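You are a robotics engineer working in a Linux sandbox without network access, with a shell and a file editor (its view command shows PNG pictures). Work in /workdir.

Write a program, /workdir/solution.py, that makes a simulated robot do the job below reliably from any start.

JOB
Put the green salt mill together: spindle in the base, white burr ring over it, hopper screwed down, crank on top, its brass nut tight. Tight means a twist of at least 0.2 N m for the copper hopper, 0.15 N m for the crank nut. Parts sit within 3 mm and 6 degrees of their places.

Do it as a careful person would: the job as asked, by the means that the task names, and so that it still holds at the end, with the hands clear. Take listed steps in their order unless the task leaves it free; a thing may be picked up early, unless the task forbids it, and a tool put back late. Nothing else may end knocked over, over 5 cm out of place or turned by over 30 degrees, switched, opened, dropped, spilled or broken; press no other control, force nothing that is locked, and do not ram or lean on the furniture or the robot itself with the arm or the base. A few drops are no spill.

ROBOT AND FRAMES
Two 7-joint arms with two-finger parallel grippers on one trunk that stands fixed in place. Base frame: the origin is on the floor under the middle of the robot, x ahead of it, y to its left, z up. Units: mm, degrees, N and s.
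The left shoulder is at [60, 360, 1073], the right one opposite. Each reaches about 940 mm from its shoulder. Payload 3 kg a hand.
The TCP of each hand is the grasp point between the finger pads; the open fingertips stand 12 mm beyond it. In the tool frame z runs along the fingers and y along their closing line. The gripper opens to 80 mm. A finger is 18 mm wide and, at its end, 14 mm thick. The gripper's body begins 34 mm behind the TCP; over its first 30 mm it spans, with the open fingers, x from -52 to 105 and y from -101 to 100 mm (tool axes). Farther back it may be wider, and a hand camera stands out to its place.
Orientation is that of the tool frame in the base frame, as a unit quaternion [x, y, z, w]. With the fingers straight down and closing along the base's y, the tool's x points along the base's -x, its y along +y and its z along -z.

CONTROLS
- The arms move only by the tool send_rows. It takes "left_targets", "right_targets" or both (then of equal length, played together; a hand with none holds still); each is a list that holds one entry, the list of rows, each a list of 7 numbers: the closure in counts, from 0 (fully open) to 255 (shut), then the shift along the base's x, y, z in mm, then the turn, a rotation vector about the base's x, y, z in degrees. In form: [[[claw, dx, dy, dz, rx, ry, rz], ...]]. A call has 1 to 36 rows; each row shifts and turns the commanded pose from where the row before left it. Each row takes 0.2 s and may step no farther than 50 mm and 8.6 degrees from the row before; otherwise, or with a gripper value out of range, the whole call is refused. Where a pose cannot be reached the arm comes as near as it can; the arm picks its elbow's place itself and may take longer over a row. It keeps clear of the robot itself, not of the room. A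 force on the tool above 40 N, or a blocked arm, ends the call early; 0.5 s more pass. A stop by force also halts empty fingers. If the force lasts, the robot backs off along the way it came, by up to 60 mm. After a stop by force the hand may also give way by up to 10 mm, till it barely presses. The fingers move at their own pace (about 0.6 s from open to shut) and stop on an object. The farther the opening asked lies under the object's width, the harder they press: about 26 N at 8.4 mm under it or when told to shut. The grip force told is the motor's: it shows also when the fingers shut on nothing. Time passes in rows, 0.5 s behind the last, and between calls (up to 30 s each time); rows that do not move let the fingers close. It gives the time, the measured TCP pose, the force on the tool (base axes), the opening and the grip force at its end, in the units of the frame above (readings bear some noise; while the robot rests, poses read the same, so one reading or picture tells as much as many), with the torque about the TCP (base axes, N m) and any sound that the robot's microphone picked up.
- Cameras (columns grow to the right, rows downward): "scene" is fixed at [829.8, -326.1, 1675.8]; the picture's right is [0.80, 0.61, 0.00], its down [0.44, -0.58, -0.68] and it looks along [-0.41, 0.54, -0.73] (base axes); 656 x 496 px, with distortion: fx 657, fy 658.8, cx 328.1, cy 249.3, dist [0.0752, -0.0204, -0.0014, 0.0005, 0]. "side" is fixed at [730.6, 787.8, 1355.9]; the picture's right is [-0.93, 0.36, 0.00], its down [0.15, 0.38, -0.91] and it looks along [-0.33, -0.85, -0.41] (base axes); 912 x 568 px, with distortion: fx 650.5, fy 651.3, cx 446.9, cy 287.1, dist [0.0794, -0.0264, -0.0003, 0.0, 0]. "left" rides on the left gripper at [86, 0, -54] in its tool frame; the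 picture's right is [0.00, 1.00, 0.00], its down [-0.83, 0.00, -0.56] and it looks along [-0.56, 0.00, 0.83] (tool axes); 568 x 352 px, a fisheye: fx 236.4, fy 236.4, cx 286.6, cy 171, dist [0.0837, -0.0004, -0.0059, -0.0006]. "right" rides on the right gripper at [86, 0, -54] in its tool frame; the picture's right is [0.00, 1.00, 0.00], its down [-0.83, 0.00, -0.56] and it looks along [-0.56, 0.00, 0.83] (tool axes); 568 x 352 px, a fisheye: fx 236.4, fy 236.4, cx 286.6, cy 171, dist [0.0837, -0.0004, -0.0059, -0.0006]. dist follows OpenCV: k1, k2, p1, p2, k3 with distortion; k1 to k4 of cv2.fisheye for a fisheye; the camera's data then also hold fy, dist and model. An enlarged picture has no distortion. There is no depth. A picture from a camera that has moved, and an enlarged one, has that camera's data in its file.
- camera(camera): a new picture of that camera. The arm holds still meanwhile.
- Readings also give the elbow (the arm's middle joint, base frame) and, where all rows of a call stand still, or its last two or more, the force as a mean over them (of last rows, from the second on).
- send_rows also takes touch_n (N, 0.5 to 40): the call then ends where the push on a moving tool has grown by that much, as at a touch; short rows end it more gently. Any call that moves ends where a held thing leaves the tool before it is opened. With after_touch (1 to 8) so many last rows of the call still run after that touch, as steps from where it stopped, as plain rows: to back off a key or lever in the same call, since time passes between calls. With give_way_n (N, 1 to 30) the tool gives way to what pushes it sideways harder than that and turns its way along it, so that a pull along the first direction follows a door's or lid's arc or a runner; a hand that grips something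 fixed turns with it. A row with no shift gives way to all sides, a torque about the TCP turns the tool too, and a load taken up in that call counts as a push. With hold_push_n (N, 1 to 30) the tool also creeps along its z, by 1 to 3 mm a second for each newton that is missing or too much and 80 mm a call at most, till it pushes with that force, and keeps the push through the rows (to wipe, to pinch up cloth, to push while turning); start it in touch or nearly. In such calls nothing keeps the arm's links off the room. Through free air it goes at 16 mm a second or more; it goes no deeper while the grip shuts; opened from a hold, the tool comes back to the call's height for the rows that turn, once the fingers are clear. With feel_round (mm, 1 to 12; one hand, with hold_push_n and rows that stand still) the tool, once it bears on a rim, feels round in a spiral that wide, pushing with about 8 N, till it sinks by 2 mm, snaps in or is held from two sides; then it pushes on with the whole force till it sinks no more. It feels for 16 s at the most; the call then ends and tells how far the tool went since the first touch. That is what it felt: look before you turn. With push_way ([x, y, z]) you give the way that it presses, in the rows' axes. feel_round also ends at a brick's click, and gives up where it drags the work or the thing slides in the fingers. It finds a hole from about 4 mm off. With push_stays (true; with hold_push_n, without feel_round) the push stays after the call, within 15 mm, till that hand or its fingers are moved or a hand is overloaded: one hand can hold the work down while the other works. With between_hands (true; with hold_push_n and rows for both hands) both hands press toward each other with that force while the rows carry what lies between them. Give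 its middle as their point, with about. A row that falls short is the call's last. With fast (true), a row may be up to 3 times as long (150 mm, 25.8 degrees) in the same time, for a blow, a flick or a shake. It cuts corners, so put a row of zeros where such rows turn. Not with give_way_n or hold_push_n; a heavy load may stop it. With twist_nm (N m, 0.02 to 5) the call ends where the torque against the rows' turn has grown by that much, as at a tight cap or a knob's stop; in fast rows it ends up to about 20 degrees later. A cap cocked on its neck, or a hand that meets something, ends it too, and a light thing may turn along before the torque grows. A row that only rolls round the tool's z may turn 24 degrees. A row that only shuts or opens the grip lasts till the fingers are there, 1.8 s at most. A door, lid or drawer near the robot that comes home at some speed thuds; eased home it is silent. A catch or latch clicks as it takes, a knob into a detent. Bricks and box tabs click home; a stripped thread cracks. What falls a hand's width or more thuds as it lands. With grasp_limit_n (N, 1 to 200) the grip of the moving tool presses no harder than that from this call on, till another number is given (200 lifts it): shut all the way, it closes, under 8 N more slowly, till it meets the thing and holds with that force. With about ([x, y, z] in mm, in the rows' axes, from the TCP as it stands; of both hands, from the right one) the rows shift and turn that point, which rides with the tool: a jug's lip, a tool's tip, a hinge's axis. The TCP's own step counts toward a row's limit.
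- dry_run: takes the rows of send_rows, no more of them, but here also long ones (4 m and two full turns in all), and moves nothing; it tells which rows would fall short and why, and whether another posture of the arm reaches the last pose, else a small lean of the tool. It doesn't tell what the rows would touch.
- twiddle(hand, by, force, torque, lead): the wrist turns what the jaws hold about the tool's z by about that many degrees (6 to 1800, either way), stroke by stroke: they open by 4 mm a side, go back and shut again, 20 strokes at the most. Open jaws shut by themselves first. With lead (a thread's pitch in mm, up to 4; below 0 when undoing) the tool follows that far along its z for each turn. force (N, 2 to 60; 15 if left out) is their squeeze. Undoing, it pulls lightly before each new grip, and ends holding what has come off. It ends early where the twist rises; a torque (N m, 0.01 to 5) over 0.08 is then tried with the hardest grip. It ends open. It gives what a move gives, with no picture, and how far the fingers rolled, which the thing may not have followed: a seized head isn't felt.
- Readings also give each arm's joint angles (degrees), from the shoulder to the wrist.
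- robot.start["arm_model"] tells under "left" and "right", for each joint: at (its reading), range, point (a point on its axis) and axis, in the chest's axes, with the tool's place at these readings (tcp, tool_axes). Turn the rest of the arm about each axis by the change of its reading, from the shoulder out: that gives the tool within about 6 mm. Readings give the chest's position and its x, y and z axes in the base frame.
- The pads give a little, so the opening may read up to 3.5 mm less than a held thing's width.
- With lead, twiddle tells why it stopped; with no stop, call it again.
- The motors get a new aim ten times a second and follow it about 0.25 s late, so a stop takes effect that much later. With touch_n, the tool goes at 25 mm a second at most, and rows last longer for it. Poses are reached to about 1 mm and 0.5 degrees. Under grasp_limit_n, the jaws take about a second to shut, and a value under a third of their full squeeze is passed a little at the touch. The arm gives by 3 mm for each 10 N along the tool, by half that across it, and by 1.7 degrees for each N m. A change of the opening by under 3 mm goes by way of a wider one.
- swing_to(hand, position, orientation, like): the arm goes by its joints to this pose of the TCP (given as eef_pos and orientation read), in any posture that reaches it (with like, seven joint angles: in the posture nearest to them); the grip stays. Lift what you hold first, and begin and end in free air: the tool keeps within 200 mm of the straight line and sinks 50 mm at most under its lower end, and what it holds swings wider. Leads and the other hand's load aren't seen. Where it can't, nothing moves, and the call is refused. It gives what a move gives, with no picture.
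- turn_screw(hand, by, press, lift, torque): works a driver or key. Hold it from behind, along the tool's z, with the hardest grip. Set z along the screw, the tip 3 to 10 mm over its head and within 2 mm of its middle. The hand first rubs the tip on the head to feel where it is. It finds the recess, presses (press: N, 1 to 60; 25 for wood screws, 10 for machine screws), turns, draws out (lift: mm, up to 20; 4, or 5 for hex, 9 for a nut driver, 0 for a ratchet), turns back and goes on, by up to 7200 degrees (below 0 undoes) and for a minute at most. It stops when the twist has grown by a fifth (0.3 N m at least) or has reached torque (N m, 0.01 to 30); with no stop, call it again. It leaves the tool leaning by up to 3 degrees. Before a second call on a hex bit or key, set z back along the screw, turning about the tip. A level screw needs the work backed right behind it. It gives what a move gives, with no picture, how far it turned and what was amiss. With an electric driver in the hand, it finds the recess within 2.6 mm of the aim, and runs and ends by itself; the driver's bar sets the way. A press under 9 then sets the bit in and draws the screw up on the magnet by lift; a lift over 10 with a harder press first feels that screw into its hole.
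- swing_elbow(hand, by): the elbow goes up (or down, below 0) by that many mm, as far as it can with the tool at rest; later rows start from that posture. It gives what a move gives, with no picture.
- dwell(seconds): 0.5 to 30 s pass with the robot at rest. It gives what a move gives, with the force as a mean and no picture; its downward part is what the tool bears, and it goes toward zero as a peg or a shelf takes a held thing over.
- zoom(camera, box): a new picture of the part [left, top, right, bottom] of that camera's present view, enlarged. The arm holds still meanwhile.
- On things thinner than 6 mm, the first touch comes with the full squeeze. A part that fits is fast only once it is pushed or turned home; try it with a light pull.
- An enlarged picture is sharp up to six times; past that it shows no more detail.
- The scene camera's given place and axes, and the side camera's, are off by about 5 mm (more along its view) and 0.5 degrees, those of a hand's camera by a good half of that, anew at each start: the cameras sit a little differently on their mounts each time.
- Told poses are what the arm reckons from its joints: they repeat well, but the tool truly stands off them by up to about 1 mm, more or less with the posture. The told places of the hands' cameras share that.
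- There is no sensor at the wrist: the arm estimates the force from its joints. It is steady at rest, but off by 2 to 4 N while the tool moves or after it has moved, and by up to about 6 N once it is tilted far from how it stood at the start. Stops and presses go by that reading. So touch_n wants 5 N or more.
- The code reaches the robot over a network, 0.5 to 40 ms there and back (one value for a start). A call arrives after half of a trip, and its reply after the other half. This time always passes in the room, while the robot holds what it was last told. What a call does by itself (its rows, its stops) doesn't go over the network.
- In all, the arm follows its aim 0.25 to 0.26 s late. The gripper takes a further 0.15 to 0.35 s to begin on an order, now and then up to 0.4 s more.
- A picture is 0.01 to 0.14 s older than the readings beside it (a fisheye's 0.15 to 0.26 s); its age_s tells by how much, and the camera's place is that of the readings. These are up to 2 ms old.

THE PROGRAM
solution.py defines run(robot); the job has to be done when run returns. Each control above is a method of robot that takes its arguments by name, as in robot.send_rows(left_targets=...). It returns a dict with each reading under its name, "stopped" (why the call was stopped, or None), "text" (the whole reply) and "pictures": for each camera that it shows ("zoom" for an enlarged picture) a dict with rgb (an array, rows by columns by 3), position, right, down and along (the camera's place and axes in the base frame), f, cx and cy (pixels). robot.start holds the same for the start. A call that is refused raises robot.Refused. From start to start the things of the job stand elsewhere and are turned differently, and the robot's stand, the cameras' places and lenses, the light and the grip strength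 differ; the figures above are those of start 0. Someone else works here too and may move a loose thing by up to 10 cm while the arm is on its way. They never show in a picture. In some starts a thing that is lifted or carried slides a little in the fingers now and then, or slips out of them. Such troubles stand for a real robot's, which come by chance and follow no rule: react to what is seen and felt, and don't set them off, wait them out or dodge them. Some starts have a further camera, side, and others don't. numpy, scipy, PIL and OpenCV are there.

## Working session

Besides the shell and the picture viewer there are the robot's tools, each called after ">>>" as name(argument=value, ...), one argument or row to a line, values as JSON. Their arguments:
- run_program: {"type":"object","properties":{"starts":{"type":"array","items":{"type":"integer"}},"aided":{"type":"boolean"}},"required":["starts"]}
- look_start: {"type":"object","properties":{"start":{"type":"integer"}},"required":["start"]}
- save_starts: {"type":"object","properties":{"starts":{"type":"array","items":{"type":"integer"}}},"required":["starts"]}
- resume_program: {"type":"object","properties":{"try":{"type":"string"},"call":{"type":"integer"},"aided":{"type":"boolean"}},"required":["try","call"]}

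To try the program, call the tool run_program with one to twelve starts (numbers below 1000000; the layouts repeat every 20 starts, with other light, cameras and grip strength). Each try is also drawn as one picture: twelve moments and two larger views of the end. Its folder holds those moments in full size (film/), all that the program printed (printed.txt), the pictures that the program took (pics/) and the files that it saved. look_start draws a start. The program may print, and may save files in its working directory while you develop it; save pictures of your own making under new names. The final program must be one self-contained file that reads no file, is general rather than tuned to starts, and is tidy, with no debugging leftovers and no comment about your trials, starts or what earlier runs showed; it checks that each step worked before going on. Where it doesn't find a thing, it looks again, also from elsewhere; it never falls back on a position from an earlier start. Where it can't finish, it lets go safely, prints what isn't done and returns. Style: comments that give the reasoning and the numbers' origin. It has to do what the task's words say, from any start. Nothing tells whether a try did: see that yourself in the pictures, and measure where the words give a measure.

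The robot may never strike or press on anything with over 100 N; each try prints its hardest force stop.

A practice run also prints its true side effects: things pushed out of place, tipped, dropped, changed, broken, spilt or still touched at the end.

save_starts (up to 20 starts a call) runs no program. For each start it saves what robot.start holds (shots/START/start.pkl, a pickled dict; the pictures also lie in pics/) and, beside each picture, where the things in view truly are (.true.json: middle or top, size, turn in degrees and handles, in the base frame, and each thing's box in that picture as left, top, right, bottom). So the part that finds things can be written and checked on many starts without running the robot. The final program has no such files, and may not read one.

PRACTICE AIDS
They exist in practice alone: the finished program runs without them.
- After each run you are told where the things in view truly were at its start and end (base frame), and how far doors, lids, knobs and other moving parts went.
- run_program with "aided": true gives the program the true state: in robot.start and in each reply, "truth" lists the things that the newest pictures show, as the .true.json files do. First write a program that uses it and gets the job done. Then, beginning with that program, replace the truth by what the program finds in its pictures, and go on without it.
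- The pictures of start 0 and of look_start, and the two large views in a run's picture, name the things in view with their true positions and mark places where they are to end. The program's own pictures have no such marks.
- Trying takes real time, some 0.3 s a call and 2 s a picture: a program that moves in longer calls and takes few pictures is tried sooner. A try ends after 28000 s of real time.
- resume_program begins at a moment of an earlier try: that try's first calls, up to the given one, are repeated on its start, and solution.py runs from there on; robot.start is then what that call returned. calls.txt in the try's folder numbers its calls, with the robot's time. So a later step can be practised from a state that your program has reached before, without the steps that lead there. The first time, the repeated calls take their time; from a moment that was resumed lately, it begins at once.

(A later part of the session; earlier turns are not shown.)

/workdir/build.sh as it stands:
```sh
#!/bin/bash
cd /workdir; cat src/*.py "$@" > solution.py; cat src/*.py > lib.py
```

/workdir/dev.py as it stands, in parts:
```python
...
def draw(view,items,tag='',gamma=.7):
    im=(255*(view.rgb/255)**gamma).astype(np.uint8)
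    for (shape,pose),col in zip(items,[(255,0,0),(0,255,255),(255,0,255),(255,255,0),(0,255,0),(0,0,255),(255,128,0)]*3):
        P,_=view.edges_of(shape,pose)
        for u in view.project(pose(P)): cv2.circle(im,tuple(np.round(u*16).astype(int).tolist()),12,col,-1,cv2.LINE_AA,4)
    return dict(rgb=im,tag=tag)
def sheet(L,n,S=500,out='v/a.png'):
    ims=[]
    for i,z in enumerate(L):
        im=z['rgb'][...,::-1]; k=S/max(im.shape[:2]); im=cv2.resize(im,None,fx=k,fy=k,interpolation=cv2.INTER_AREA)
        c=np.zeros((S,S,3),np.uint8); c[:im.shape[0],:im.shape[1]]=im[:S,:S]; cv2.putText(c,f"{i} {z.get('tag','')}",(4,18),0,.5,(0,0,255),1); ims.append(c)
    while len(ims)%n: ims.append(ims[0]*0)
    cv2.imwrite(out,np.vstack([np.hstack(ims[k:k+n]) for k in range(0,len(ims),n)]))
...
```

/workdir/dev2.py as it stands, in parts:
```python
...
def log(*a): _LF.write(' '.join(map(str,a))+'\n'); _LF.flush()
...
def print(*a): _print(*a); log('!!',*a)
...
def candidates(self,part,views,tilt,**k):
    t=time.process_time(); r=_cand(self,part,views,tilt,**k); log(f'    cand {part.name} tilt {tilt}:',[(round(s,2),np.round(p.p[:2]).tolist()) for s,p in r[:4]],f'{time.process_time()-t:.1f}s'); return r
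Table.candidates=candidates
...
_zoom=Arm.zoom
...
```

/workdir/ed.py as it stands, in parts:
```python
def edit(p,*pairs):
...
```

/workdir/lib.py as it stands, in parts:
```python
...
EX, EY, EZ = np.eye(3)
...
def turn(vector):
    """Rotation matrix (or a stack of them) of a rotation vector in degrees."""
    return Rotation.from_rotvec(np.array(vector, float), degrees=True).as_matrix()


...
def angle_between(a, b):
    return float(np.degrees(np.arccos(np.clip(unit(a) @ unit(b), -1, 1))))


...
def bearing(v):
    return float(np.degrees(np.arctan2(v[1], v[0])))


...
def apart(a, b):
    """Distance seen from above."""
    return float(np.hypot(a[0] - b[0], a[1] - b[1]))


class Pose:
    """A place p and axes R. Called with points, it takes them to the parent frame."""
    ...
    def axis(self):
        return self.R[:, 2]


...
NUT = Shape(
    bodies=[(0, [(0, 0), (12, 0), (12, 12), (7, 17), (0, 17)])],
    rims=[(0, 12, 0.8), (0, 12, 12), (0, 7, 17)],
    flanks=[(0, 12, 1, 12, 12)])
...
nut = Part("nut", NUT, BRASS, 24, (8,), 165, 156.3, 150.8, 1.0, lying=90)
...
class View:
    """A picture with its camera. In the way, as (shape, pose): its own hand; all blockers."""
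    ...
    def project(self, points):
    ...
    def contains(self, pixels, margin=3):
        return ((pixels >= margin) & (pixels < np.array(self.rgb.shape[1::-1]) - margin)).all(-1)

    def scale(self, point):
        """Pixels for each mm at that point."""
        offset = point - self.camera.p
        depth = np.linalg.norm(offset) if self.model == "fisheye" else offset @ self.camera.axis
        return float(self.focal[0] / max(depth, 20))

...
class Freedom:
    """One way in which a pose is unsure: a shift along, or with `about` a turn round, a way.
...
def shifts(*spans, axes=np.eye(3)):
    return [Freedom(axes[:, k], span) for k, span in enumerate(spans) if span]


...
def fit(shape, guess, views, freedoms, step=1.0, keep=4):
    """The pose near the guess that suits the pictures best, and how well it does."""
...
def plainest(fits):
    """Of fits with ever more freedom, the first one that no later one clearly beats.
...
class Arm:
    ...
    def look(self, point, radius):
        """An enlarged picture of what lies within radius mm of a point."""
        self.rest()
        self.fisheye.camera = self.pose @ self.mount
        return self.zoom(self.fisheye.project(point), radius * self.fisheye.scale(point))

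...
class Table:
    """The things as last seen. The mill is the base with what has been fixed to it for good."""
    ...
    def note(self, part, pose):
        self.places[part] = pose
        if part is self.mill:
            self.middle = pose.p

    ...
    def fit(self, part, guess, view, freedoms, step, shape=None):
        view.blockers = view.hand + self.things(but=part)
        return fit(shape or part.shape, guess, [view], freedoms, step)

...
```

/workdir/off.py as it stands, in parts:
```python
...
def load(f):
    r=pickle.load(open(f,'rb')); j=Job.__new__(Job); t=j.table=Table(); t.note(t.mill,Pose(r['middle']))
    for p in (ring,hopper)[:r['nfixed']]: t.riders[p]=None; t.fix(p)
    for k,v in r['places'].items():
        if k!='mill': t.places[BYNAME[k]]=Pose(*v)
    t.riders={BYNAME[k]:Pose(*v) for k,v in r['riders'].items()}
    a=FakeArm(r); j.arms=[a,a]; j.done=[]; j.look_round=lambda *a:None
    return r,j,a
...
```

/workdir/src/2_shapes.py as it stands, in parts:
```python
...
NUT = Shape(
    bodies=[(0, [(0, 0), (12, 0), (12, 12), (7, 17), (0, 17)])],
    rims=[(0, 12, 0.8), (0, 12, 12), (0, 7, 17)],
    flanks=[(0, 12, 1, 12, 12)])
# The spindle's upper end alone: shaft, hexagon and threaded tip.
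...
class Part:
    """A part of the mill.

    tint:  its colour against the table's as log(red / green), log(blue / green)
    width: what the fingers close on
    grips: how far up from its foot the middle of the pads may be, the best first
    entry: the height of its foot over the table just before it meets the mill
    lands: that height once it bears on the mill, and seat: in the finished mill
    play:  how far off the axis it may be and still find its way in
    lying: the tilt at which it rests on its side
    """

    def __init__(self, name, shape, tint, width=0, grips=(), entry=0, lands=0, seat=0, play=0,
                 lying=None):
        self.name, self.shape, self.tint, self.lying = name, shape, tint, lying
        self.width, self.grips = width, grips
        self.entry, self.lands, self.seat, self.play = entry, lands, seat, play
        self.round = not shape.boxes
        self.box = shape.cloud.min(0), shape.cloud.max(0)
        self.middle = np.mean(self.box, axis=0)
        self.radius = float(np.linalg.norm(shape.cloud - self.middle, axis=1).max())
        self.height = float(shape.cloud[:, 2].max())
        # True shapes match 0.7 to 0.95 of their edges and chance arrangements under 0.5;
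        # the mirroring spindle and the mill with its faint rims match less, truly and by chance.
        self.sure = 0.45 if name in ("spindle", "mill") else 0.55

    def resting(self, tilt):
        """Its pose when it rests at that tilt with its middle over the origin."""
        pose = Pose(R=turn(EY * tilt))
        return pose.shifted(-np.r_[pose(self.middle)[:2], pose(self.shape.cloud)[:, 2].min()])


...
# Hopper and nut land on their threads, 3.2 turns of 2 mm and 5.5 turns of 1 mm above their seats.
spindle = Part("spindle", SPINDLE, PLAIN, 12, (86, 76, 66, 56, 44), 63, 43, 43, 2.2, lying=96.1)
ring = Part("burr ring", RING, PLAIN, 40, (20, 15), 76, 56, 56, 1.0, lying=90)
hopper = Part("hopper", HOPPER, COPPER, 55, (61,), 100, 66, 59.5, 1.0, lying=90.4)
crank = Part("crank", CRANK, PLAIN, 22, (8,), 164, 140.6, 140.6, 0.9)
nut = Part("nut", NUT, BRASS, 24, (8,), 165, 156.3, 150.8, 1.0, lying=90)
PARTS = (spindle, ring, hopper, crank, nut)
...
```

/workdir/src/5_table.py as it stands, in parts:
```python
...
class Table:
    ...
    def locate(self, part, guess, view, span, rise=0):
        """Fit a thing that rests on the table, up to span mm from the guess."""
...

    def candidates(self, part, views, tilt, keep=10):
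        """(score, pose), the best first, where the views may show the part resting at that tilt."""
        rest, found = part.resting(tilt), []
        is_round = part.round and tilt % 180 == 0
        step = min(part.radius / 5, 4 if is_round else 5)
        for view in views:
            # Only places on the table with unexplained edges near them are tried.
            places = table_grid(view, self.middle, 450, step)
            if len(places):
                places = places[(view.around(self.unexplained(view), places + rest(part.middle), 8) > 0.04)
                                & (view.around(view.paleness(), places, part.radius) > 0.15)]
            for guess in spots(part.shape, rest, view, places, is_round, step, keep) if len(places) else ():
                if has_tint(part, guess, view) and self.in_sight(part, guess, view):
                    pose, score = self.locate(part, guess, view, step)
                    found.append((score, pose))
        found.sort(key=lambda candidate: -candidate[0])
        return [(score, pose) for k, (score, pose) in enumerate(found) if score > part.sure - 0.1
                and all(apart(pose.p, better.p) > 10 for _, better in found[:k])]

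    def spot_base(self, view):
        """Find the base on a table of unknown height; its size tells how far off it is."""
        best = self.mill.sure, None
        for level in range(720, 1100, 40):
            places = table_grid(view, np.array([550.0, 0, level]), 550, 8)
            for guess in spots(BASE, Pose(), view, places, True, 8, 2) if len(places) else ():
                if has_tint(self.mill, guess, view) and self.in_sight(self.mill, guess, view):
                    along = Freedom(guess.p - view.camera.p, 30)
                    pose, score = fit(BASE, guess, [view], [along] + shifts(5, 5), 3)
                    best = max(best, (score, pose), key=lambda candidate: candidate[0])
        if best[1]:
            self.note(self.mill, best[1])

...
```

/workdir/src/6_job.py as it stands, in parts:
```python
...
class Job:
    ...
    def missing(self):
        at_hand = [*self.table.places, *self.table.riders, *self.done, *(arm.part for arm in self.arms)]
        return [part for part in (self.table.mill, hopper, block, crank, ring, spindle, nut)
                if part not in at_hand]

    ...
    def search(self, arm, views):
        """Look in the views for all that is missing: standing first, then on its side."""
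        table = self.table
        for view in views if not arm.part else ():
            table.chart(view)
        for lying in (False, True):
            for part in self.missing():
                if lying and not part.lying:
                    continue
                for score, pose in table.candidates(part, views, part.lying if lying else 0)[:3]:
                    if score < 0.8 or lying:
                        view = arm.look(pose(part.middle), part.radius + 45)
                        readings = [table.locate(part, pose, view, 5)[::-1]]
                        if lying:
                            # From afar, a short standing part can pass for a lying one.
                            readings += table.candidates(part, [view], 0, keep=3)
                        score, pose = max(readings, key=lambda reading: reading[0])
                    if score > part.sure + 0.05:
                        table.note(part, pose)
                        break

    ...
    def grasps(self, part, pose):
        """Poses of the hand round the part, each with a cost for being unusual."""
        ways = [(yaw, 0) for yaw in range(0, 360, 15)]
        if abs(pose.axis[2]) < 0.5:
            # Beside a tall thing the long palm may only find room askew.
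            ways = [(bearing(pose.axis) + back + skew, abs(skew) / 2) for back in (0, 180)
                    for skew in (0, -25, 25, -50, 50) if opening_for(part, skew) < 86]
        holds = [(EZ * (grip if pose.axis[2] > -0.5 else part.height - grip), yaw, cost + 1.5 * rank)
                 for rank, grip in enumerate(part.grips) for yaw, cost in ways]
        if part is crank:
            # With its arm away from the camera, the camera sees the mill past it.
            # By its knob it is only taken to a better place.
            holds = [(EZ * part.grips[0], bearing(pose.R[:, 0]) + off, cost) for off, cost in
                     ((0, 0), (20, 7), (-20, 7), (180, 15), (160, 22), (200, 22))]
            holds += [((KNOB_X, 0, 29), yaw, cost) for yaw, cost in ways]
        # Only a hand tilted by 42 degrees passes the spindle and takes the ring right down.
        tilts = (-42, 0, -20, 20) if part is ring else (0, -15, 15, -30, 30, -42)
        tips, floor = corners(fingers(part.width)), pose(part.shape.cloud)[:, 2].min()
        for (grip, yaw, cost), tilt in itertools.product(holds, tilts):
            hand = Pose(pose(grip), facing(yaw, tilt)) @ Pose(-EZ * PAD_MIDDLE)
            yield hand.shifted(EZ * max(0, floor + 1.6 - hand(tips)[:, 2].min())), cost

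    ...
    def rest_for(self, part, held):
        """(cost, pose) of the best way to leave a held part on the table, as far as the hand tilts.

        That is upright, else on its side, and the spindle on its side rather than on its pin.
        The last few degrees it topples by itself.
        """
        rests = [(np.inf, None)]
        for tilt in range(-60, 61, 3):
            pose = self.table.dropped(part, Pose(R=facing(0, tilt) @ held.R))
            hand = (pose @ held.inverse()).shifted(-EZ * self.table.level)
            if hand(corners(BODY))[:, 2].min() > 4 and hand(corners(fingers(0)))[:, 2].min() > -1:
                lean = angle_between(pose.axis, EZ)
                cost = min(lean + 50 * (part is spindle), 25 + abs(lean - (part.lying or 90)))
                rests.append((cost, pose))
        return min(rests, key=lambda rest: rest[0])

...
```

```bash
cd /workdir && sed -n 280,345p runs/040_start2/log.txt | cut -c1-170; grep -n "710\.\|71[1-9]\." runs/040_start2/calls.txt | cut -c1-150 | head; ls runs/040_start2/pics | tail -70 | tr '\n' ' '; cat dev.py
```

```text
    fit#88 review NUT [569.2, 315.7, 917.8] ax[0.0, 0.0] up yaw35.3 s=0.82 moved [-0.4, 0.8, 0.0]
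[683.3 cpu 78] plan_grasp nut
    -> left [569.2, 315.7, 931.4] yaw -60 tilt -0
    [692.0] left send_rows {'touch_n': 10} -> [569.4, 315.5, 971.0] yaw -60 tilt 0 w=80.0 gf=0.0 F=[-0.2, -0.9, 1.3] Tz=0.17 | 
    fit#89 see_loose NUT [569.5, 315.4, 917.5] ax[0.0, 0.0] up yaw35.3 s=0.85 moved [0.3, -0.4, -0.3]
    [696.1] left send_rows {'touch_n': 10} -> [569.2, 315.6, 952.7] yaw -60 tilt 0 w=40.0 gf=0.1 F=[-0.8, 0.1, 0.6] Tz=0.14 | 
    [704.1] left send_rows {'touch_n': 7} -> [569.0, 315.2, 930.9] yaw -60 tilt 0 w=40.0 gf=0.1 F=[1.1, 0.1, 2.3] Tz=0.08 | 
    [705.6] left send_rows {'grasp_limit_n': 200} -> [569.0, 315.2, 930.9] yaw -60 tilt 0 w=23.0 gf=39.8 F=[1.2, 0.4, 2.1] Tz=0.02 | 
    [706.7] left send_rows {'touch_n': 10} -> [568.9, 315.4, 946.0] yaw -60 tilt 0 w=23.0 gf=40.3 F=[-1.1, -0.2, 0.9] Tz=0.09 | 
[706.7 cpu 79] insert left
    [710.4] left send_rows {} -> [568.7, 315.4, 1014.2] yaw -60 tilt 0 w=0.0 gf=30.8 F=[-0.7, 0.0, 2.0] Tz=0.07 | stopped in row 16 (left hand): the held thing left the t
!! nut: the left arm was stopped: stopped in row 16 (left hand): the held thing left the tool; the commanded pose is now the measured one
[710.4 cpu 79] recover
[714.2 cpu 79] pick nut
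[714.2 cpu 79] plan_grasp nut
    -> left [569.2, 315.6, 931.4] yaw -60 tilt -0
    [717.2] left send_rows {'touch_n': 10} -> [569.0, 315.3, 1148.0] yaw -60 tilt 0 w=79.8 gf=0.1 F=[-0.7, 0.6, 1.2] Tz=0.06 | 
    truth [('nut', [582.0, 335.0, 929.0], -4.0, 135)]
    fit#90 review BLOCK [507.2, 230.0, 917.8] ax[0.0, 0.0] up yaw83.8 s=0.75 moved [0.3, -0.2, 0.0]
    fit#91 review NUT [565.3, 312.5, 917.8] ax[-0.0, -0.0] up yaw35.3 s=0.15 moved [-3.9, -3.1, 0.0]
    cand nut tilt 0: [(0.64, [581.0, 333.0])] 0.3s
    fit#92 search NUT [583.1, 332.7, 917.8] ax[0.0, 0.0] up yaw-45.5 s=0.37 moved [1.8, -0.1, 0.0]
    cand nut tilt 90: [] 2.3s
[718.5 cpu 83] go_to_lookout
    cand nut tilt 0: [(0.58, [586.0, 335.0])] 0.5s
    fit#93 search NUT [586.0, 335.5, 917.8] ax[0.0, 0.0] up yaw36.1 s=0.41 moved [0.3, 0.4, 0.0]
    cand nut tilt 90: [(0.69, [577.0, 326.0]), (0.49, [351.0, 254.0])] 3.2s
    fit#94 search NUT [577.5, 326.0, 929.8] ax[32.1, 57.9] side yaw57.9 s=0.54 moved [0.7, 0.4, 0.0]
    cand nut tilt 0: [] 0.2s
    fit#95 search NUT [349.5, 249.7, 929.8] ax[-61.8, 28.2] side yaw151.8 s=0.37 moved [-1.8, -4.0, 0.0]
    cand nut tilt 0: [] 0.2s
[725.9 cpu 87] go_to_lookout
    cand nut tilt 0: [(0.6, [580.0, 331.0])] 0.4s
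    fit#96 search NUT [583.5, 334.7, 917.8] ax[0.0, 0.0] up yaw31.4 s=0.41 moved [3.6, 3.6, 0.0]
    cand nut tilt 90: [(0.55, [577.0, 329.0])] 3.3s
    fit#97 search NUT [576.8, 329.0, 929.8] ax[49.7, 40.3] side yaw40.3 s=0.42 moved [0.2, -0.4, 0.0]
    cand nut tilt 0: [] 0.2s
[733.9 cpu 91] go_to_lookout
    cand nut tilt 0: [(0.59, [583.0, 337.0]), (0.56, [579.0, 327.0])] 0.6s
    fit#98 search NUT [582.7, 336.8, 917.8] ax[0.0, 0.0] up yaw64.5 s=0.51 moved [-0.6, -0.1, 0.0]
    fit#99 search NUT [578.5, 327.2, 917.8] ax[0.0, 0.0] up yaw64.2 s=0.44 moved [-0.3, 0.2, 0.0]
    cand nut tilt 90: [(0.65, [580.0, 329.0]), (0.48, [924.0, 153.0])] 3.1s
    fit#100 search NUT [579.4, 325.1, 929.8] ax[5.5, 84.5] side yaw84.5 s=0.64 moved [-0.2, -4.1, 0.0]
    cand nut tilt 0: [(0.46, [578.0, 327.0])] 0.2s
[746.0 cpu 96] plan_grasp nut
    -> left [580.3, 334.8, 934.3] yaw 84 tilt -30
    [759.3] left send_rows {'touch_n': 10} -> [581.3, 334.1, 1148.0] yaw 84 tilt 30 w=79.8 gf=0.0 F=[-0.1, 1.3, 1.0] Tz=0.09 | 
    fit#101 review BLOCK [507.8, 229.5, 917.8] ax[0.0, 0.0] up yaw84.1 s=0.71 moved [0.6, -0.6, 0.0]
    fit#102 review NUT [582.2, 327.3, 929.8] ax[-4.9, 85.1] side yaw94.9 s=0.30 moved [2.8, 2.1, 0.0]
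    cand nut tilt 0: [(0.66, [581.0, 333.0])] 0.3s
    fit#103 search NUT [580.8, 332.7, 917.8] ax[0.0, 0.0] up yaw83.2 s=0.44 moved [-0.3, -0.2, 0.0]
    cand nut tilt 90: [] 1.5s
[760.6 cpu 98] go_to_lookout
    cand nut tilt 0: [(0.58, [586.0, 335.0])] 0.5s
    fit#104 search NUT [586.5, 335.8, 917.8] ax[0.0, 0.0] up yaw36.2 s=0.45 moved [0.5, 0.6, 0.0]
    cand nut tilt 90: [(0.7, [577.0, 326.0]), (0.46, [353.0, 257.0])] 3.3s
    fit#105 search NUT [577.9, 326.1, 929.8] ax[31.3, 58.7] side yaw58.7 s=0.56 moved [0.6, 0.1, 0.0]
    cand nut tilt 0: [] 0.2s
    fit#106 search NUT [353.6, 258.8, 929.8] ax[-66.4, 23.6] side yaw156.4 s=0.31 moved [0.8, 2.1, 0.0]
    cand nut tilt 0: [] 0.2s
[767.7 cpu 103] go_to_lookout
    cand nut tilt 0: [(0.6, [580.0, 331.0])] 0.5s
    fit#107 search NUT [584.6, 334.5, 917.8] ax[0.0, 0.0] up yaw31.7 s=0.39 moved [4.5, 3.1, 0.0]
    cand nut tilt 90: [(0.57, [577.0, 330.0])] 3.7s
    fit#108 search NUT [576.7, 329.4, 929.8] ax[49.6, 40.4] side yaw40.4 s=0.43 moved [0.0, -0.5, 0.0]
    cand nut tilt 0: [] 0.2s
382:382 710.4 s send_rows
383:383 711.7 s send_rows
384:384 714.2 s send_rows
385:385 714.7 s dry_run
386:386 714.7 s dry_run
387:387 716.4 s send_rows
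388:388 717.2 s send_rows
389:389 718.5 s dwell
390:390 718.5 s zoom
391:391 719.3 s zoom
814_zoom.json 814_zoom.png 815_zoom.json 815_zoom.png 816_zoom.json 816_zoom.png 820_zoom.json 820_zoom.png 821_zoom.json 821_zoom.png 822_zoom.json 822_zoom.png 823_zoom.json 823_zoom.png 828_zoom.json 828_zoom.png 829_zoom.json 829_zoom.png 830_zoom.json 830_zoom.png 831_zoom.json 831_zoom.png 832_zoom.json 832_zoom.png 837_zoom.json 837_zoom.png 838_zoom.json 838_zoom.png 839_zoom.json 839_zoom.png 840_zoom.json 840_zoom.png 841_zoom.json 841_zoom.png 846_zoom.json 846_zoom.png 847_zoom.json 847_zoom.png 848_zoom.json 848_zoom.png 849_zoom.json 849_zoom.png 850_zoom.json 850_zoom.png 851_zoom.json 851_zoom.png 857_zoom.json 857_zoom.png 858_zoom.json 858_zoom.png 859_zoom.json 859_zoom.png 860_zoom.json 860_zoom.png 864_zoom.json 864_zoom.png 865_zoom.json 865_zoom.png 866_zoom.json 866_zoom.png 871_zoom.json 871_zoom.png 872_zoom.json 872_zoom.png 873_zoom.json 873_zoom.png 874_zoom.json 874_zoom.png 875_zoom.json 875_zoom.png from lib import *
import pickle
K0=Pose([-.86,.94,.81],turn([.2,-.12,-.17]).T)
def V0(z):
    v=View(z); v.camera=v.camera@K0; return v
def draw(view,items,tag='',gamma=.7):
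    im=(255*(view.rgb/255)**gamma).astype(np.uint8)
    for (shape,pose),col in zip(items,[(255,0,0),(0,255,255),(255,0,255),(255,255,0),(0,255,0),(0,0,255),(255,128,0)]*3):
        P,_=view.edges_of(shape,pose)
        for u in view.project(pose(P)): cv2.circle(im,tuple(np.round(u*16).astype(int).tolist()),12,col,-1,cv2.LINE_AA,4)
    return dict(rgb=im,tag=tag)
def sheet(L,n,S=500,out='v/a.png'):
    ims=[]
    for i,z in enumerate(L):
        im=z['rgb'][...,::-1]; k=S/max(im.shape[:2]); im=cv2.resize(im,None,fx=k,fy=k,interpolation=cv2.INTER_AREA)
        c=np.zeros((S,S,3),np.uint8); c[:im.shape[0],:im.shape[1]]=im[:S,:S]; cv2.putText(c,f"{i} {z.get('tag','')}",(4,18),0,.5,(0,0,255),1); ims.append(c)
    while len(ims)%n: ims.append(ims[0]*0)
    cv2.imwrite(out,np.vstack([np.hstack(ims[k:k+n]) for k in range(0,len(ims),n)]))
def tune(make,x0,views,pose_of,ws=(1,.7,.5,.4,.3,.3),sig=1.):
    """fit shape params: make(x)->Shape, pose_of(x,view)->Pose"""
    x=np.array(x0,float)
    for w in ws:
        A=[];B=[]
        for v in views:
            sh=make(x,v); po=pose_of(x,v); P,T=v.edges_of(sh,po); 
            if len(P)<3: continue
            P=po(P); n=v.normals(P,T@po.R.T); u=v.project(P); d,wt=v.nearest_edges(u,n,max(2,round(w*v.scale(P.mean(0)))))
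            J=[]
            for e in np.eye(len(x)):
                s2=make(x+.05*e,v); p2=pose_of(x+.05*e,v); s2.bodies=[]; s2.boxes=[]; Q,_=s2.edges(p2,v.camera.p); Q=p2(Q)
                j=np.linalg.norm(P[:,None]-Q[None],axis=2).argmin(1); J.append(((v.project(Q[j])-u)*n).sum(1)/.05)
            A.append(np.array(J).T*np.sqrt(wt)[:,None]); B.append(d*np.sqrt(wt))
        A=np.vstack(A);B=np.hstack(B); m=np.zeros(len(x))
        for it in range(10):
            W=1/np.sqrt(1+(A@m-B)**2); m=np.linalg.lstsq(np.vstack([A*W[:,None],np.eye(len(x))/sig]),np.r_[B*W,(x0-x)/sig],rcond=None)[0]
        x=x+m
    return x
```

```bash
cd /workdir && cat > t15.py <<'E'
from dev import *
import json,glob,os
from PIL import Image
def pic(f):
    d=json.load(open(f[:-4]+'.json')); d['rgb']=np.array(Image.open(f).convert('RGB')); return d
if __name__=='__main__':
    L=[]
    for f in sorted(glob.glob('runs/040_start2/pics/*_zoom.png')):
        n=int(os.path.basename(f)[:3])
        if n<390: continue
        v=View(pic(f)); u=v.project(np.array([582,335,929.])); s=v.scale(np.array([582,335,929.]))
        if s>3.2 and v.contains(u,40):
            r=int(22*s); x,y=u.astype(int); L.append(dict(rgb=np.ascontiguousarray(v.rgb[max(0,y-r):y+r,max(0,x-r):x+r]),tag=f'{n} {s:.1f}'))
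    print(len(L)); sheet(L[:15],5,260)
E
python3 t15.py
```

```text
74
```

View /workdir/v/a.png

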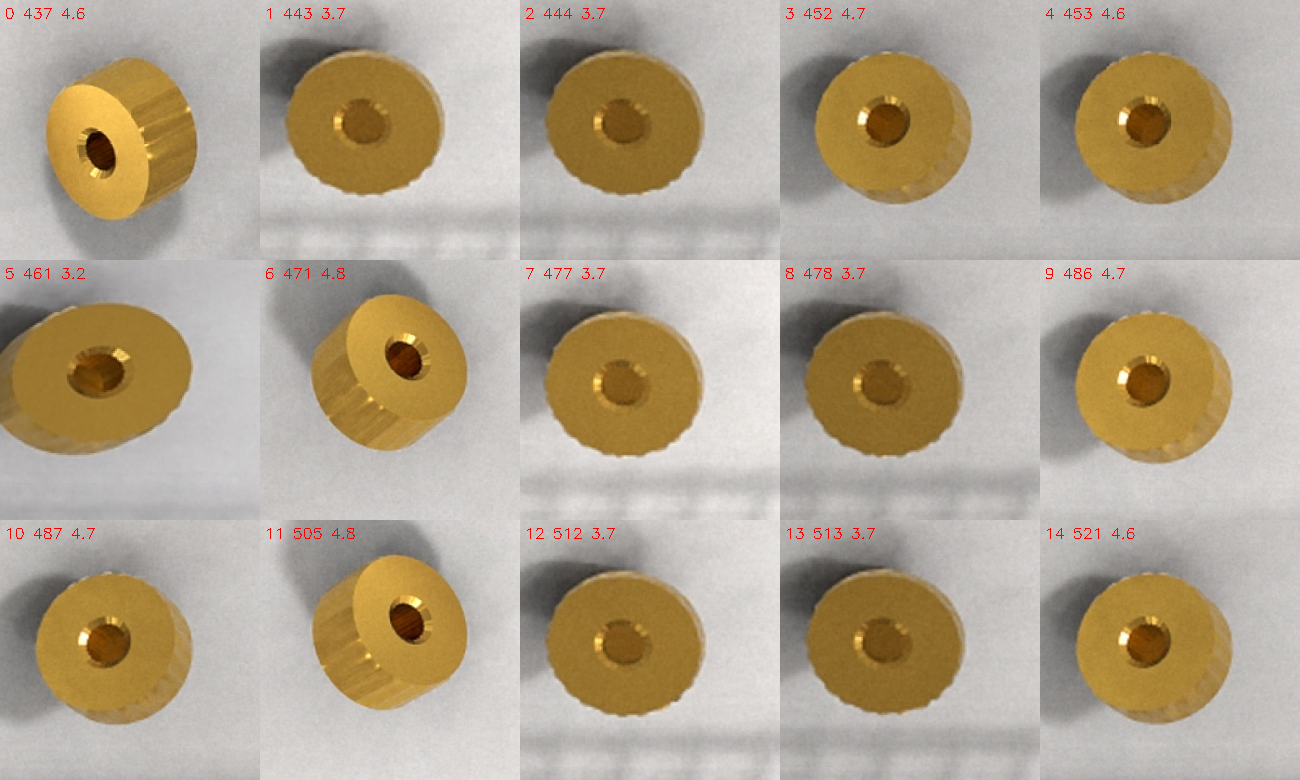

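```bash
cd /workdir && cat > e1.py <<'E'
from ed import edit
edit('src/2_shapes.py',
('''    bodies=[(0, [(0, 0), (12, 0), (12, 12), (7, 17), (0, 17)])],
    rims=[(0, 12, 0.8), (0, 12, 12), (0, 7, 17)],''',
'''    bodies=[(0, [(4.2, 0), (12, 0), (12, 12), (7, 17), (0, 17), (0, 12), (3, 12), (3, 1.2)])],
    rims=[(0, 12, 0.5), (0, 12, 12), (0, 7, 17), (0, 4.2, 0), (0, 3, 1.2)],'''),
('''    lying: the tilt at which it rests on its side
''','''    fallen: the tilts at which it can come to rest after a fall, that on its side first
'''),
('''                 lying=None):
        self.name, self.shape, self.tint, self.lying = name, shape, tint, lying''',
'''                 fallen=()):
        self.name, self.shape, self.tint, self.fallen = name, shape, tint, fallen'''),
('Pose(R=turn(EY * tilt))','Pose(R=turn(EX * tilt))'),
('lying=96.1)','fallen=(96.1,))'),('1.0, lying=90)\nhopper','1.0, fallen=(90,))\nhopper'),('lying=90.4)','fallen=(90.4,))'),
('150.8, 1.0, lying=90)','150.8, 1.0, fallen=(90, 135, 180))'),
)
edit('src/5_table.py',
('''    def candidates(self, part, views, tilt, keep=10):
        """(score, pose), the best first, where the views may show the part resting at that tilt."""
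        rest, found = part.resting(tilt), []
        is_round = part.round and tilt % 180 == 0
        step = min(part.radius / 5, 4 if is_round else 5)
        for view in views:
''','''    def candidates(self, part, views, tilts, keep=10):
        """(score, pose), the best first, where the views may show the part at one of those tilts."""
        found = []
        for view, tilt in itertools.product(views, tilts):
            rest, is_round = part.resting(tilt), part.round and tilt % 180 == 0
            step = min(part.radius / 5, 4 if is_round else 5)
'''),
('''    def spot_base(self, view):''','''    def identify(self, part, guess, view):
        """From afar a short part looks much the same however it rests; a closer view tells."""
        readings = [self.locate(part, guess, view, 5)]
        if readings[0][1] < 0.8 or guess.axis[2] < 0.9:
            for tilts in ((0,), part.fallen):
                readings += [found[::-1] for found in self.candidates(part, [view], tilts, keep=3)]
        return plainest(sorted(readings, key=lambda reading: (reading[0].axis[2] < 0.9, -reading[1])))

    def spot_base(self, view):'''),
)
edit('src/6_job.py',
(('        for lying in (False, True):','                    if score > part.sure + 0.05:'),
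'''        for fallen in (False, True):
            for part in self.missing():
                for score, pose in table.candidates(part, views, part.fallen if fallen else (0,))[:3]:
                    if score < 0.8 or fallen:
                        view = arm.look(pose(part.middle), part.radius + 45)
                        pose, score = table.identify(part, pose, view)
'''),
('standing first, then on its side.','standing first, then fallen over.'),
('if abs(pose.axis[2]) < 0.5:','if abs(pose.axis[2]) < 0.9:'),
('''        tilts = (-42, 0, -20, 20) if part is ring else (0, -15, 15, -30, 30, -42)
''','''        tilts = (-42, 0, -20, 20) if part is ring else (0, -15, 15, -30, 27, -42, -52)
'''),
('''25 + abs(lean - (part.lying or 90)))''','''25 + abs(lean - (*part.fallen, 90)[0]))'''),
)
edit('dev2.py',("log(f'    cand {part.name} tilt {tilt}:'","r and log(f'    cand {part.name} tilt {tilt}:'"))
E
cat ed.py; python3 e1.py; grep -n -A14 "def search" src/6_job.py; cat t14.py | head -50
```

```text
def edit(p,*pairs):
    s=open(p).read()
    for a,b in pairs:
        if isinstance(a,tuple):
            i=s.index(a[0]); j=s.index(a[1],i) if a[1] else len(s); s=s[:i]+b+s[j:]
        else:
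            assert s.count(a)==1,(p,a,s.count(a)); s=s.replace(a,b)
    open(p,'w').write(s)
112:    def search(self, arm, views):
113-        """Look in the views for all that is missing: standing first, then fallen over."""
114-        table = self.table
115-        for view in views if not arm.part else ():
116-            table.chart(view)
117-        for fallen in (False, True):
118-            for part in self.missing():
119-                for score, pose in table.candidates(part, views, part.fallen if fallen else (0,))[:3]:
120-                    if score < 0.8 or fallen:
121-                        view = arm.look(pose(part.middle), part.radius + 45)
122-                        pose, score = table.identify(part, pose, view)
123-                    if score > part.sure + 0.05:
124-                        table.note(part, pose)
125-                        break
126-
from t12 import *
from tl import tiles
from dev import sheet
class Stop(Exception): pass
def pd(j,part,pose):
    j.table.note(part,pose); a,h=j.plan_grasp(part); del j.table.places[part]
    a.part=part; a.held=h.inverse()@squared(pose,h); got=[]
    a.can_reach=lambda l,hand:got.append(hand) or True
    def tr(*x): raise Stop
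    j.travel=tr; t0=time.time()
    try: j.put_down(a)
    except Stop: pass
    p=got[-1]@a.held; print('put',part.name,np.round(p(part.middle)),round(bearing(p.axis)),len(got),f'{time.time()-t0:.1f}s'); a.part=None; del a.can_reach; rep(j,part,p)
def mk2(k):
    t=mk(k); b=truth(k)['spindle block']; t.note(block,Pose((*b['centre'][:2],918),turn(EZ*b['yaw'])))
    for v in tiles(k): v.hand=v.blockers; t.chart(v)
    return t
if __name__=='__main__':
    L=[]
    for k in range(20):
        t=mk2(k); b=t.bare_room(); im=np.dstack([np.clip(b*3,0,255),t.bare.reshape(b.shape)*90,0*b]).astype(np.uint8)
        L.append(dict(rgb=np.ascontiguousarray(im.transpose(1,0,2)[::-1,::-1]),tag=str(k)))
    sheet(L,5,240)
    t=mk2(2); j=job(t)
    pd(j,spindle,t.dropped(spindle,Pose((466.2,206.8,933),turn(EZ*(-124.2))@turn(EY*96.1))))
    t=mk2(17); j=job(t)
    for q in PARTS[:3]:
        t.places.pop(q,None); t.riders[q]=Pose(EZ*q.seat)
        if q in (ring,hopper): t.fix(q)
    pd(j,crank,Pose((507.6,198.3,918),turn(EZ*117.7)))
```

```bash
cd /workdir && ./build.sh dev2.py && cat t12.py | head -40; cat > t16.py <<'E'
from t15 import *
import time
t=Table(); t.note(t.mill,Pose((487,90,918)))
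P=np.array([582,335,929.]); n0=0
for f in sorted(glob.glob('runs/040_start2/pics/*_zoom.png')):
    n=int(os.path.basename(f)[:3])
    if not 390<=n<=490: continue
    v=View(pic(f)); u=v.project(P); s=v.scale(P)
    if not v.contains(u,30): continue
    t0=time.time(); out=[]
    for tilt in (0,90,135,180):
        c=t.candidates(nut,[v],(tilt,),keep=3)
        out.append(f'{tilt}:{c[0][0]:.2f} y{bearing(c[0][1].axis):.0f} d{apart(c[0][1](nut.middle),P):.0f}' if c else '-')
    print(n,f'{s:.1f}',out,f'{time.time()-t0:.1f}s')
E
python3 t16.py
```

```text
from t11 import *
import time
class A(Arm):
    def __init__(s,n): s.name=n; s.side=1 if n=='left' else -1; s.shoulder=np.array([60,360*s.side,1073.]); s.part=None; s.told_mount=Pose((86,0,-54),np.array([[0,1,0],[-.83,0,-.56],[-.56,0,.83]]).T); s.aim=Pose((330,500*s.side,1228),DOWN)
    def can_reach(s,*g): return True
def job(t):
    j=Job.__new__(Job); j.table=t; j.arms=[A('left'),A('right')]; j.active=j.arms[0]; j.take_turn=lambda a:None; return j
def rep(j,part,pose):
    j.table.places[part]=pose; t0=time.time()
    try: a,h=j.plan_grasp(part)
    except Trouble as e: print(e); return
    held=h.inverse()@squared(pose,h); p=j.plan_placing(a,part,held); c,r=j.rest_for(part,held)
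    tl=lambda h:round(-np.degrees(np.arctan2(h.R[2,0],-h.R[2,2])))
    print(part.name,a.name,'tilt',tl(h),'skew',round(skew_of(pose,h)),'grip',round(held.inverse()(EZ*3.5)[2]),'| mill',p and tl(p@held.inverse()),p and round(apart(j.lookout_for(part,held,p).p,(p@held.inverse()).p)),'| rest',round(c),r and (round(angle_between(r.axis,EZ)),tl(r@held.inverse())),f'{time.time()-t0:.1f}s')
if __name__=='__main__':
    t=mk(2); t.note(block,Pose((507,230,918),turn(EZ*-6))); j=job(t); rep(j,spindle,t.dropped(spindle,Pose((466.2,206.8,933),turn(EZ*(-124.2))@turn(EY*96.1)))); del t.places[spindle]
    for part in PARTS:
        for tilt in (0,part.lying,180):
            if tilt is None or (tilt==180 and part in (spindle,crank)): continue
            t=mk(10); j=job(t)
            for q in PARTS[:PARTS.index(part)]:
                t.places.pop(q,None); t.riders[q]=Pose(EZ*q.seat)
                if q in (ring,hopper): t.fix(q)
            rep(j,part,Pose((430,0,918),turn(EZ*30))@part.resting(tilt))
410 1.4 ['0:0.82 y0 d23', '-', '135:0.70 y-56 d25', '180:0.67 y-151 d22'] 5.6s
436 1.4 ['0:0.65 y0 d2', '90:0.52 y-11 d378', '135:0.80 y52 d1', '180:0.66 y-136 d2'] 5.4s
437 4.6 ['-', '-', '135:0.70 y47 d1', '-'] 0.7s
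442 1.1 ['0:0.56 y0 d3', '90:0.52 y-133 d7', '135:0.74 y61 d6', '180:0.64 y-54 d11'] 4.7s
443 3.7 ['-', '-', '135:0.62 y18 d7', '-'] 1.1s
444 3.7 ['-', '-', '135:0.62 y27 d6', '-'] 1.1s
451 1.3 ['0:0.61 y0 d6', '-', '135:0.73 y74 d2', '180:0.72 y-59 d8'] 4.4s
452 4.7 ['-', '-', '-', '-'] 0.8s
453 4.6 ['-', '-', '-', '180:0.49 y-59 d7'] 0.8s
460 3.2 ['-', '90:0.49 y-110 d13', '135:0.71 y37 d9', '-'] 1.1s
461 3.2 ['-', '90:0.54 y-100 d12', '135:0.73 y37 d9', '-'] 1.0s
462 3.1 ['-', '90:0.49 y-110 d13', '135:0.71 y30 d10', '-'] 1.1s
470 1.4 ['0:0.70 y0 d3', '-', '135:0.77 y30 d3', '180:0.63 y-5 d4'] 3.1s
471 4.8 ['-', '-', '135:0.66 y35 d3', '-'] 0.7s
476 1.1 ['0:0.54 y0 d9', '90:0.56 y-134 d12', '135:0.74 y61 d6', '180:0.65 y-54 d11'] 4.3s
477 3.7 ['-', '-', '135:0.63 y27 d6', '-'] 1.1s
478 3.7 ['-', '-', '135:0.60 y18 d7', '-'] 1.1s
485 1.3 ['0:0.60 y0 d5', '-', '135:0.73 y75 d2', '180:0.73 y-58 d7'] 4.2s
486 4.7 ['-', '-', '135:0.60 y40 d3', '-'] 0.7s
487 4.7 ['-', '-', '-', '-'] 0.8s
```

```bash
cd /workdir && cat > t16.py <<'E'
from t15 import *
t=Table(); t.note(t.mill,Pose((487,90,918)))
P=np.array([582,335,929.]); L=[]
for n in (437,443,452,461,471,486):
    v=View(pic(f'runs/040_start2/pics/{n}_zoom.png'))
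    g=Pose((582,335,918),turn(EZ*(45+90)))@nut.resting(135)
    p,s=fit(NUT,g,[v],[Freedom(EZ,30,g(nut.middle))]+shifts(10,10),1)
    q,s2=fit(NUT,p,[v],[Freedom(EZ,10,g(nut.middle)),Freedom(np.cross(p.axis,EZ),15,g(nut.middle))]+shifts(3,3,3),1)
    print(n,round(s,2),np.round(p(nut.middle),1),round(bearing(p.axis)),'|',round(s2,2),np.round(q(nut.middle),1),round(bearing(q.axis)),round(angle_between(q.axis,EZ)))
    d=draw(v,[(NUT,p)],str(n)); x,y=v.project(p(nut.middle)).astype(int); r=int(20*v.scale(P)); d['rgb']=np.ascontiguousarray(d['rgb'][max(0,y-r):y+r,max(0,x-r):x+r]); L.append(d)
sheet(L,3,400)
E
python3 t16.py
```

```text
437 0.67 [582.4 334.1 929. ] 46 | 0.75 [582.7 333.5 925.9] 46 134
443 0.7 [580.1 330.2 929. ] 36 | 0.69 [579.  329.4 930.2] 35 135
452 0.63 [581.7 332.3 929. ] 40 | 0.63 [582.  332.5 928.5] 37 141
461 0.79 [580.  326.2 929. ] 44 | 0.75 [579.7 325.4 929.8] 52 135
471 0.66 [582.8 332.5 929. ] 36 | 0.75 [583.1 333.4 924.6] 38 133
486 0.58 [581.7 332.3 929. ] 39 | 0.71 [583.2 333.4 925.8] 40 137
```

View /workdir/v/a.png

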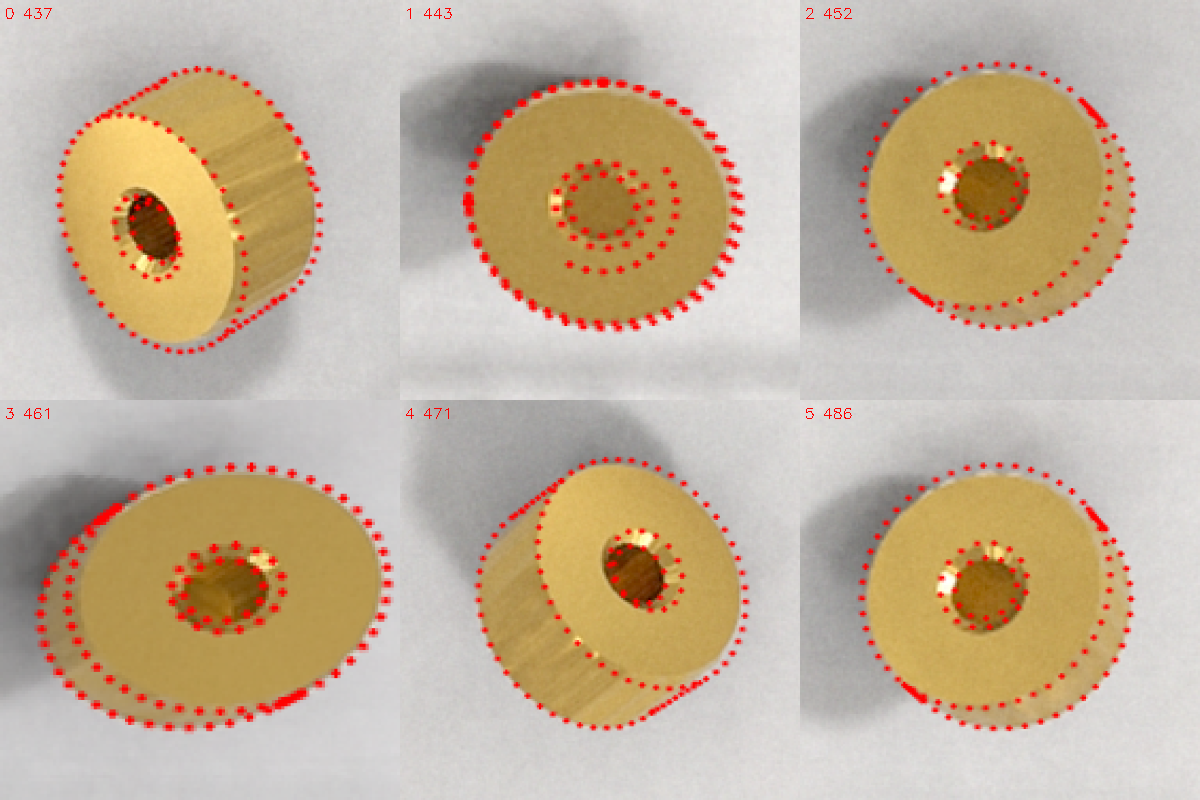

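```bash
cd /workdir && python3 off.py see_loose nut '0[34]*' > /tmp/a0.txt; python3 - <<'E'
from ed import edit
edit('src/2_shapes.py',
(('    bodies=[(0, [(4.2, 0)','    flanks=[(0, 12, 1, 12, 12)])'),
'''    bodies=[(0, [(4.2, 0), (11.3, 0), (12, 0.8), (12, 12), (7, 17), (0, 17), (0, 12), (3.1, 12),
                 (3.1, 1.1)])],
    rims=[(0, 11.3, 0), (0, 11.9, 0.8), (0, 11.9, 12), (0, 7, 17), (0, 4.2, 0), (0, 3.1, 1.1)],
'''),('flanks=[(0, 12, 1, 12, 12)])','flanks=[(0, 11.9, 1, 11.9, 12)])'))
E
./build.sh dev2.py; python3 t16.py; python3 off.py see_loose nut '0[34]*' > /tmp/a1.txt; paste <(cut -c1-70 /tmp/a0.txt) <(cut -c19-70 /tmp/a1.txt); python3 off.py see_held nut '0[34]*'; python3 off.py see_rider nut '0[34]*' | cut -c1-90
```

```text
437 0.77 [582.2 334.1 929. ] 41 | 0.77 [582.7 333.5 926.1] 41 136
443 0.8 [580.2 330.  929. ] 38 | 0.82 [579.6 329.8 929.5] 39 135
452 0.75 [581.9 332.4 929. ] 41 | 0.75 [582.  332.5 928.5] 41 136
461 0.83 [580.1 326.2 929. ] 43 | 0.83 [581.1 328.2 926.8] 42 136
471 0.78 [583.  332.7 929. ] 41 | 0.78 [582.9 333.1 926.1] 42 136
486 0.74 [581.9 332.5 929. ] 41 | 0.74 [582.  332.5 928.6] 41 136
033/0:029 nut      e=[-1.6, 0.9, -1.9] tilt 0/90.0 s=0.37 [0.37] the n	 e=[-2.5, 0.5, -2.9] tilt 0/90.0 s=0.37 [0.37] the n
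033/0:030 nut      e=[-2.8, 0.7, -3.3] tilt 0/90.0 s=0.36 [0.36] the n	 e=[-1.7, 0.7, -2.1] tilt 0/90.0 s=0.37 [0.37] the n
033/0:031 nut      e=[-0.2, -0.1, -0.2] tilt 0/0.0 s=0.94 [0.94] 	 e=[-1.1, -0.1, -1.1] tilt 0/0.0 s=0.93 [0.93] 
033/3:034 nut      e=[0.6, 0.2, 0.1] tilt 0/0.0 s=0.85 [0.85] 	 e=[0.0, 0.2, -0.5] tilt 0/0.0 s=0.89 [0.89] 
038/5:030 nut      e=[0.1, -0.0, -0.2] tilt 0/0.0 s=0.91 [0.91] 	 e=[-0.7, 0.0, -1.0] tilt 0/0.0 s=0.91 [0.91] 
038/6:029 nut      e=[-0.1, -0.2, 0.1] tilt 0/0.0 s=0.87 [0.87] 	 e=[-0.8, -0.3, -0.6] tilt 0/0.0 s=0.87 [0.87] 
033/0:032 nut      e=[-0.6, 0.1, 0.0] tilt 0/0.4 s=0.77 [0.77, 0.77, 0.77, 0.77] 
033/3:035 nut      e=[-0.4, -0.1, 0.4] tilt 0/0.3 s=0.79 [0.79, 0.79, 0.78, 0.79] 
038/5:031 nut      e=[-0.4, -0.3, -0.6] tilt 0/0.4 s=0.81 [0.8, 0.81, 0.82, 0.82] 
038/6:030 nut      e=[-0.9, -0.4, 0.3] tilt 0/0.1 s=0.85 [0.84, 0.85, 0.84, 0.85] 
033/0:037 nut      e=[-0.5, -0.3, -0.4] tilt 1/0.0 s=0.83 [0.83] 
033/0:038 nut      e=[-0.4, -0.0, -0.3] tilt 0/0.0 s=0.79 [0.79] 
033/0:039 nut      e=[-0.4, -0.1, -0.6] tilt 0/0.0 s=0.80 [0.8] 
033/0:040 nut      e=[-0.4, 0.0, 0.1] tilt 1/0.0 s=0.79 [0.79] 
033/0:042 nut      e=[-1.3, -0.3, -0.7] tilt 0/0.0 s=0.85 [0.85] 
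033/3:040 nut      e=[-0.5, 0.4, -0.2] tilt 0/0.0 s=0.86 [0.86] 
033/3:041 nut      e=[-0.4, 0.5, 0.5] tilt 1/0.0 s=0.83 [0.83] 
033/3:042 nut      e=[-0.1, 0.1, -0.2] tilt 1/0.0 s=0.81 [0.81] 
033/3:043 nut      e=[-0.2, 0.6, 0.7] tilt 1/0.0 s=0.84 [0.84] 
033/3:045 nut      e=[-0.6, 0.4, -0.3] tilt 0/0.0 s=0.85 [0.85] 
038/5:035 nut      e=[-0.3, 0.4, -0.4] tilt 1/0.0 s=0.84 [0.84] 
038/5:036 nut      e=[-0.7, 0.5, -0.1] tilt 1/0.0 s=0.79 [0.79] 
038/5:037 nut      e=[-0.8, 0.3, -0.5] tilt 1/0.0 s=0.77 [0.77] 
038/5:038 nut      e=[-0.9, -0.3, -0.2] tilt 1/0.0 s=0.76 [0.76] 
038/5:039 nut      e=[-1.1, -0.0, -0.2] tilt 0/0.0 s=0.78 [0.78] 
038/5:040 nut      e=[-0.6, 0.7, 0.1] tilt 1/0.0 s=0.77 [0.77] 
038/5:041 nut      e=[-0.7, 0.6, -0.1] tilt 1/0.0 s=0.78 [0.78] 
038/5:043 nut      e=[-0.8, 0.5, -0.7] tilt 1/0.0 s=0.84 [0.84] 
038/5:044 nut      e=[-0.5, 0.4, 0.0] tilt 0/0.0 s=0.82 [0.82] 
038/5:045 nut      e=[-0.9, -0.4, 0.2] tilt 1/0.0 s=0.69 [0.69] 
038/5:047 nut      e=[-0.7, 0.3, -0.8] tilt 0/0.0 s=0.83 [0.83] 
038/6:034 nut      e=[-1.2, -0.6, -0.1] tilt 0/0.0 s=0.87 [0.87] 
038/6:035 nut      e=[-0.7, -0.4, 0.1] tilt 1/0.0 s=0.89 [0.89] 
038/6:036 nut      e=[-0.6, 0.4, 0.6] tilt 1/0.0 s=0.88 [0.88] 
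038/6:037 nut      e=[-0.0, -0.6, 0.4] tilt 1/0.0 s=0.79 [0.79] 
038/6:039 nut      e=[-0.6, 0.2, -0.1] tilt 0/0.0 s=0.84 [0.84] Traceback (most recent call last):
  File "/workdir/off.py", line 52, in <module>
    o=replay(f); print(line(o))
  File "/workdir/off.py", line 27, in replay
    r,j,a=load(f); m=r['method']; SC.clear(); args=[BYNAME[n] for n in r['args']]; err=''
          ~~~~^^^
  File "/workdir/off.py", line 17, in load
    if k!='mill': t.places[BYNAME[k]]=Pose(*v)
                           ~~~~~~^^^
KeyError: 'wooden block'
Traceback (most recent call last):
  File "/workdir/off.py", line 52, in <module>
    o=replay(f); print(line(o))
  File "/workdir/off.py", line 27, in replay
    r,j,a=load(f); m=r['method']; SC.clear(); args=[BYNAME[n] for n in r['args']]; err=''
          ~~~~^^^
  File "/workdir/off.py", line 17, in load
    if k!='mill': t.places[BYNAME[k]]=Pose(*v)
                           ~~~~~~^^^
KeyError: 'wooden block'
Traceback (most recent call last):
  File "/workdir/off.py", line 52, in <module>
    o=replay(f); print(line(o))
  File "/workdir/off.py", line 27, in replay
    r,j,a=load(f); m=r['method']; SC.clear(); args=[BYNAME[n] for n in r['args']]; err=''
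          ~~~~^^^
  File "/workdir/off.py", line 17, in load
    if k!='mill': t.places[BYNAME[k]]=Pose(*v)
                           ~~~~~~^^^
KeyError: 'wooden block'
Traceback (most recent call last):
  File "/workdir/off.py", line 52, in <module>
    o=replay(f); print(line(o))
  File "/workdir/off.py", line 27, in replay
    r,j,a=load(f); m=r['method']; SC.clear(); args=[BYNAME[n] for n in r['args']]; err=''
          ~~~~^^^
  File "/workdir/off.py", line 17, in load
    if k!='mill': t.places[BYNAME[k]]=Pose(*v)
                           ~~~~~~^^^
KeyError: 'wooden block'
```

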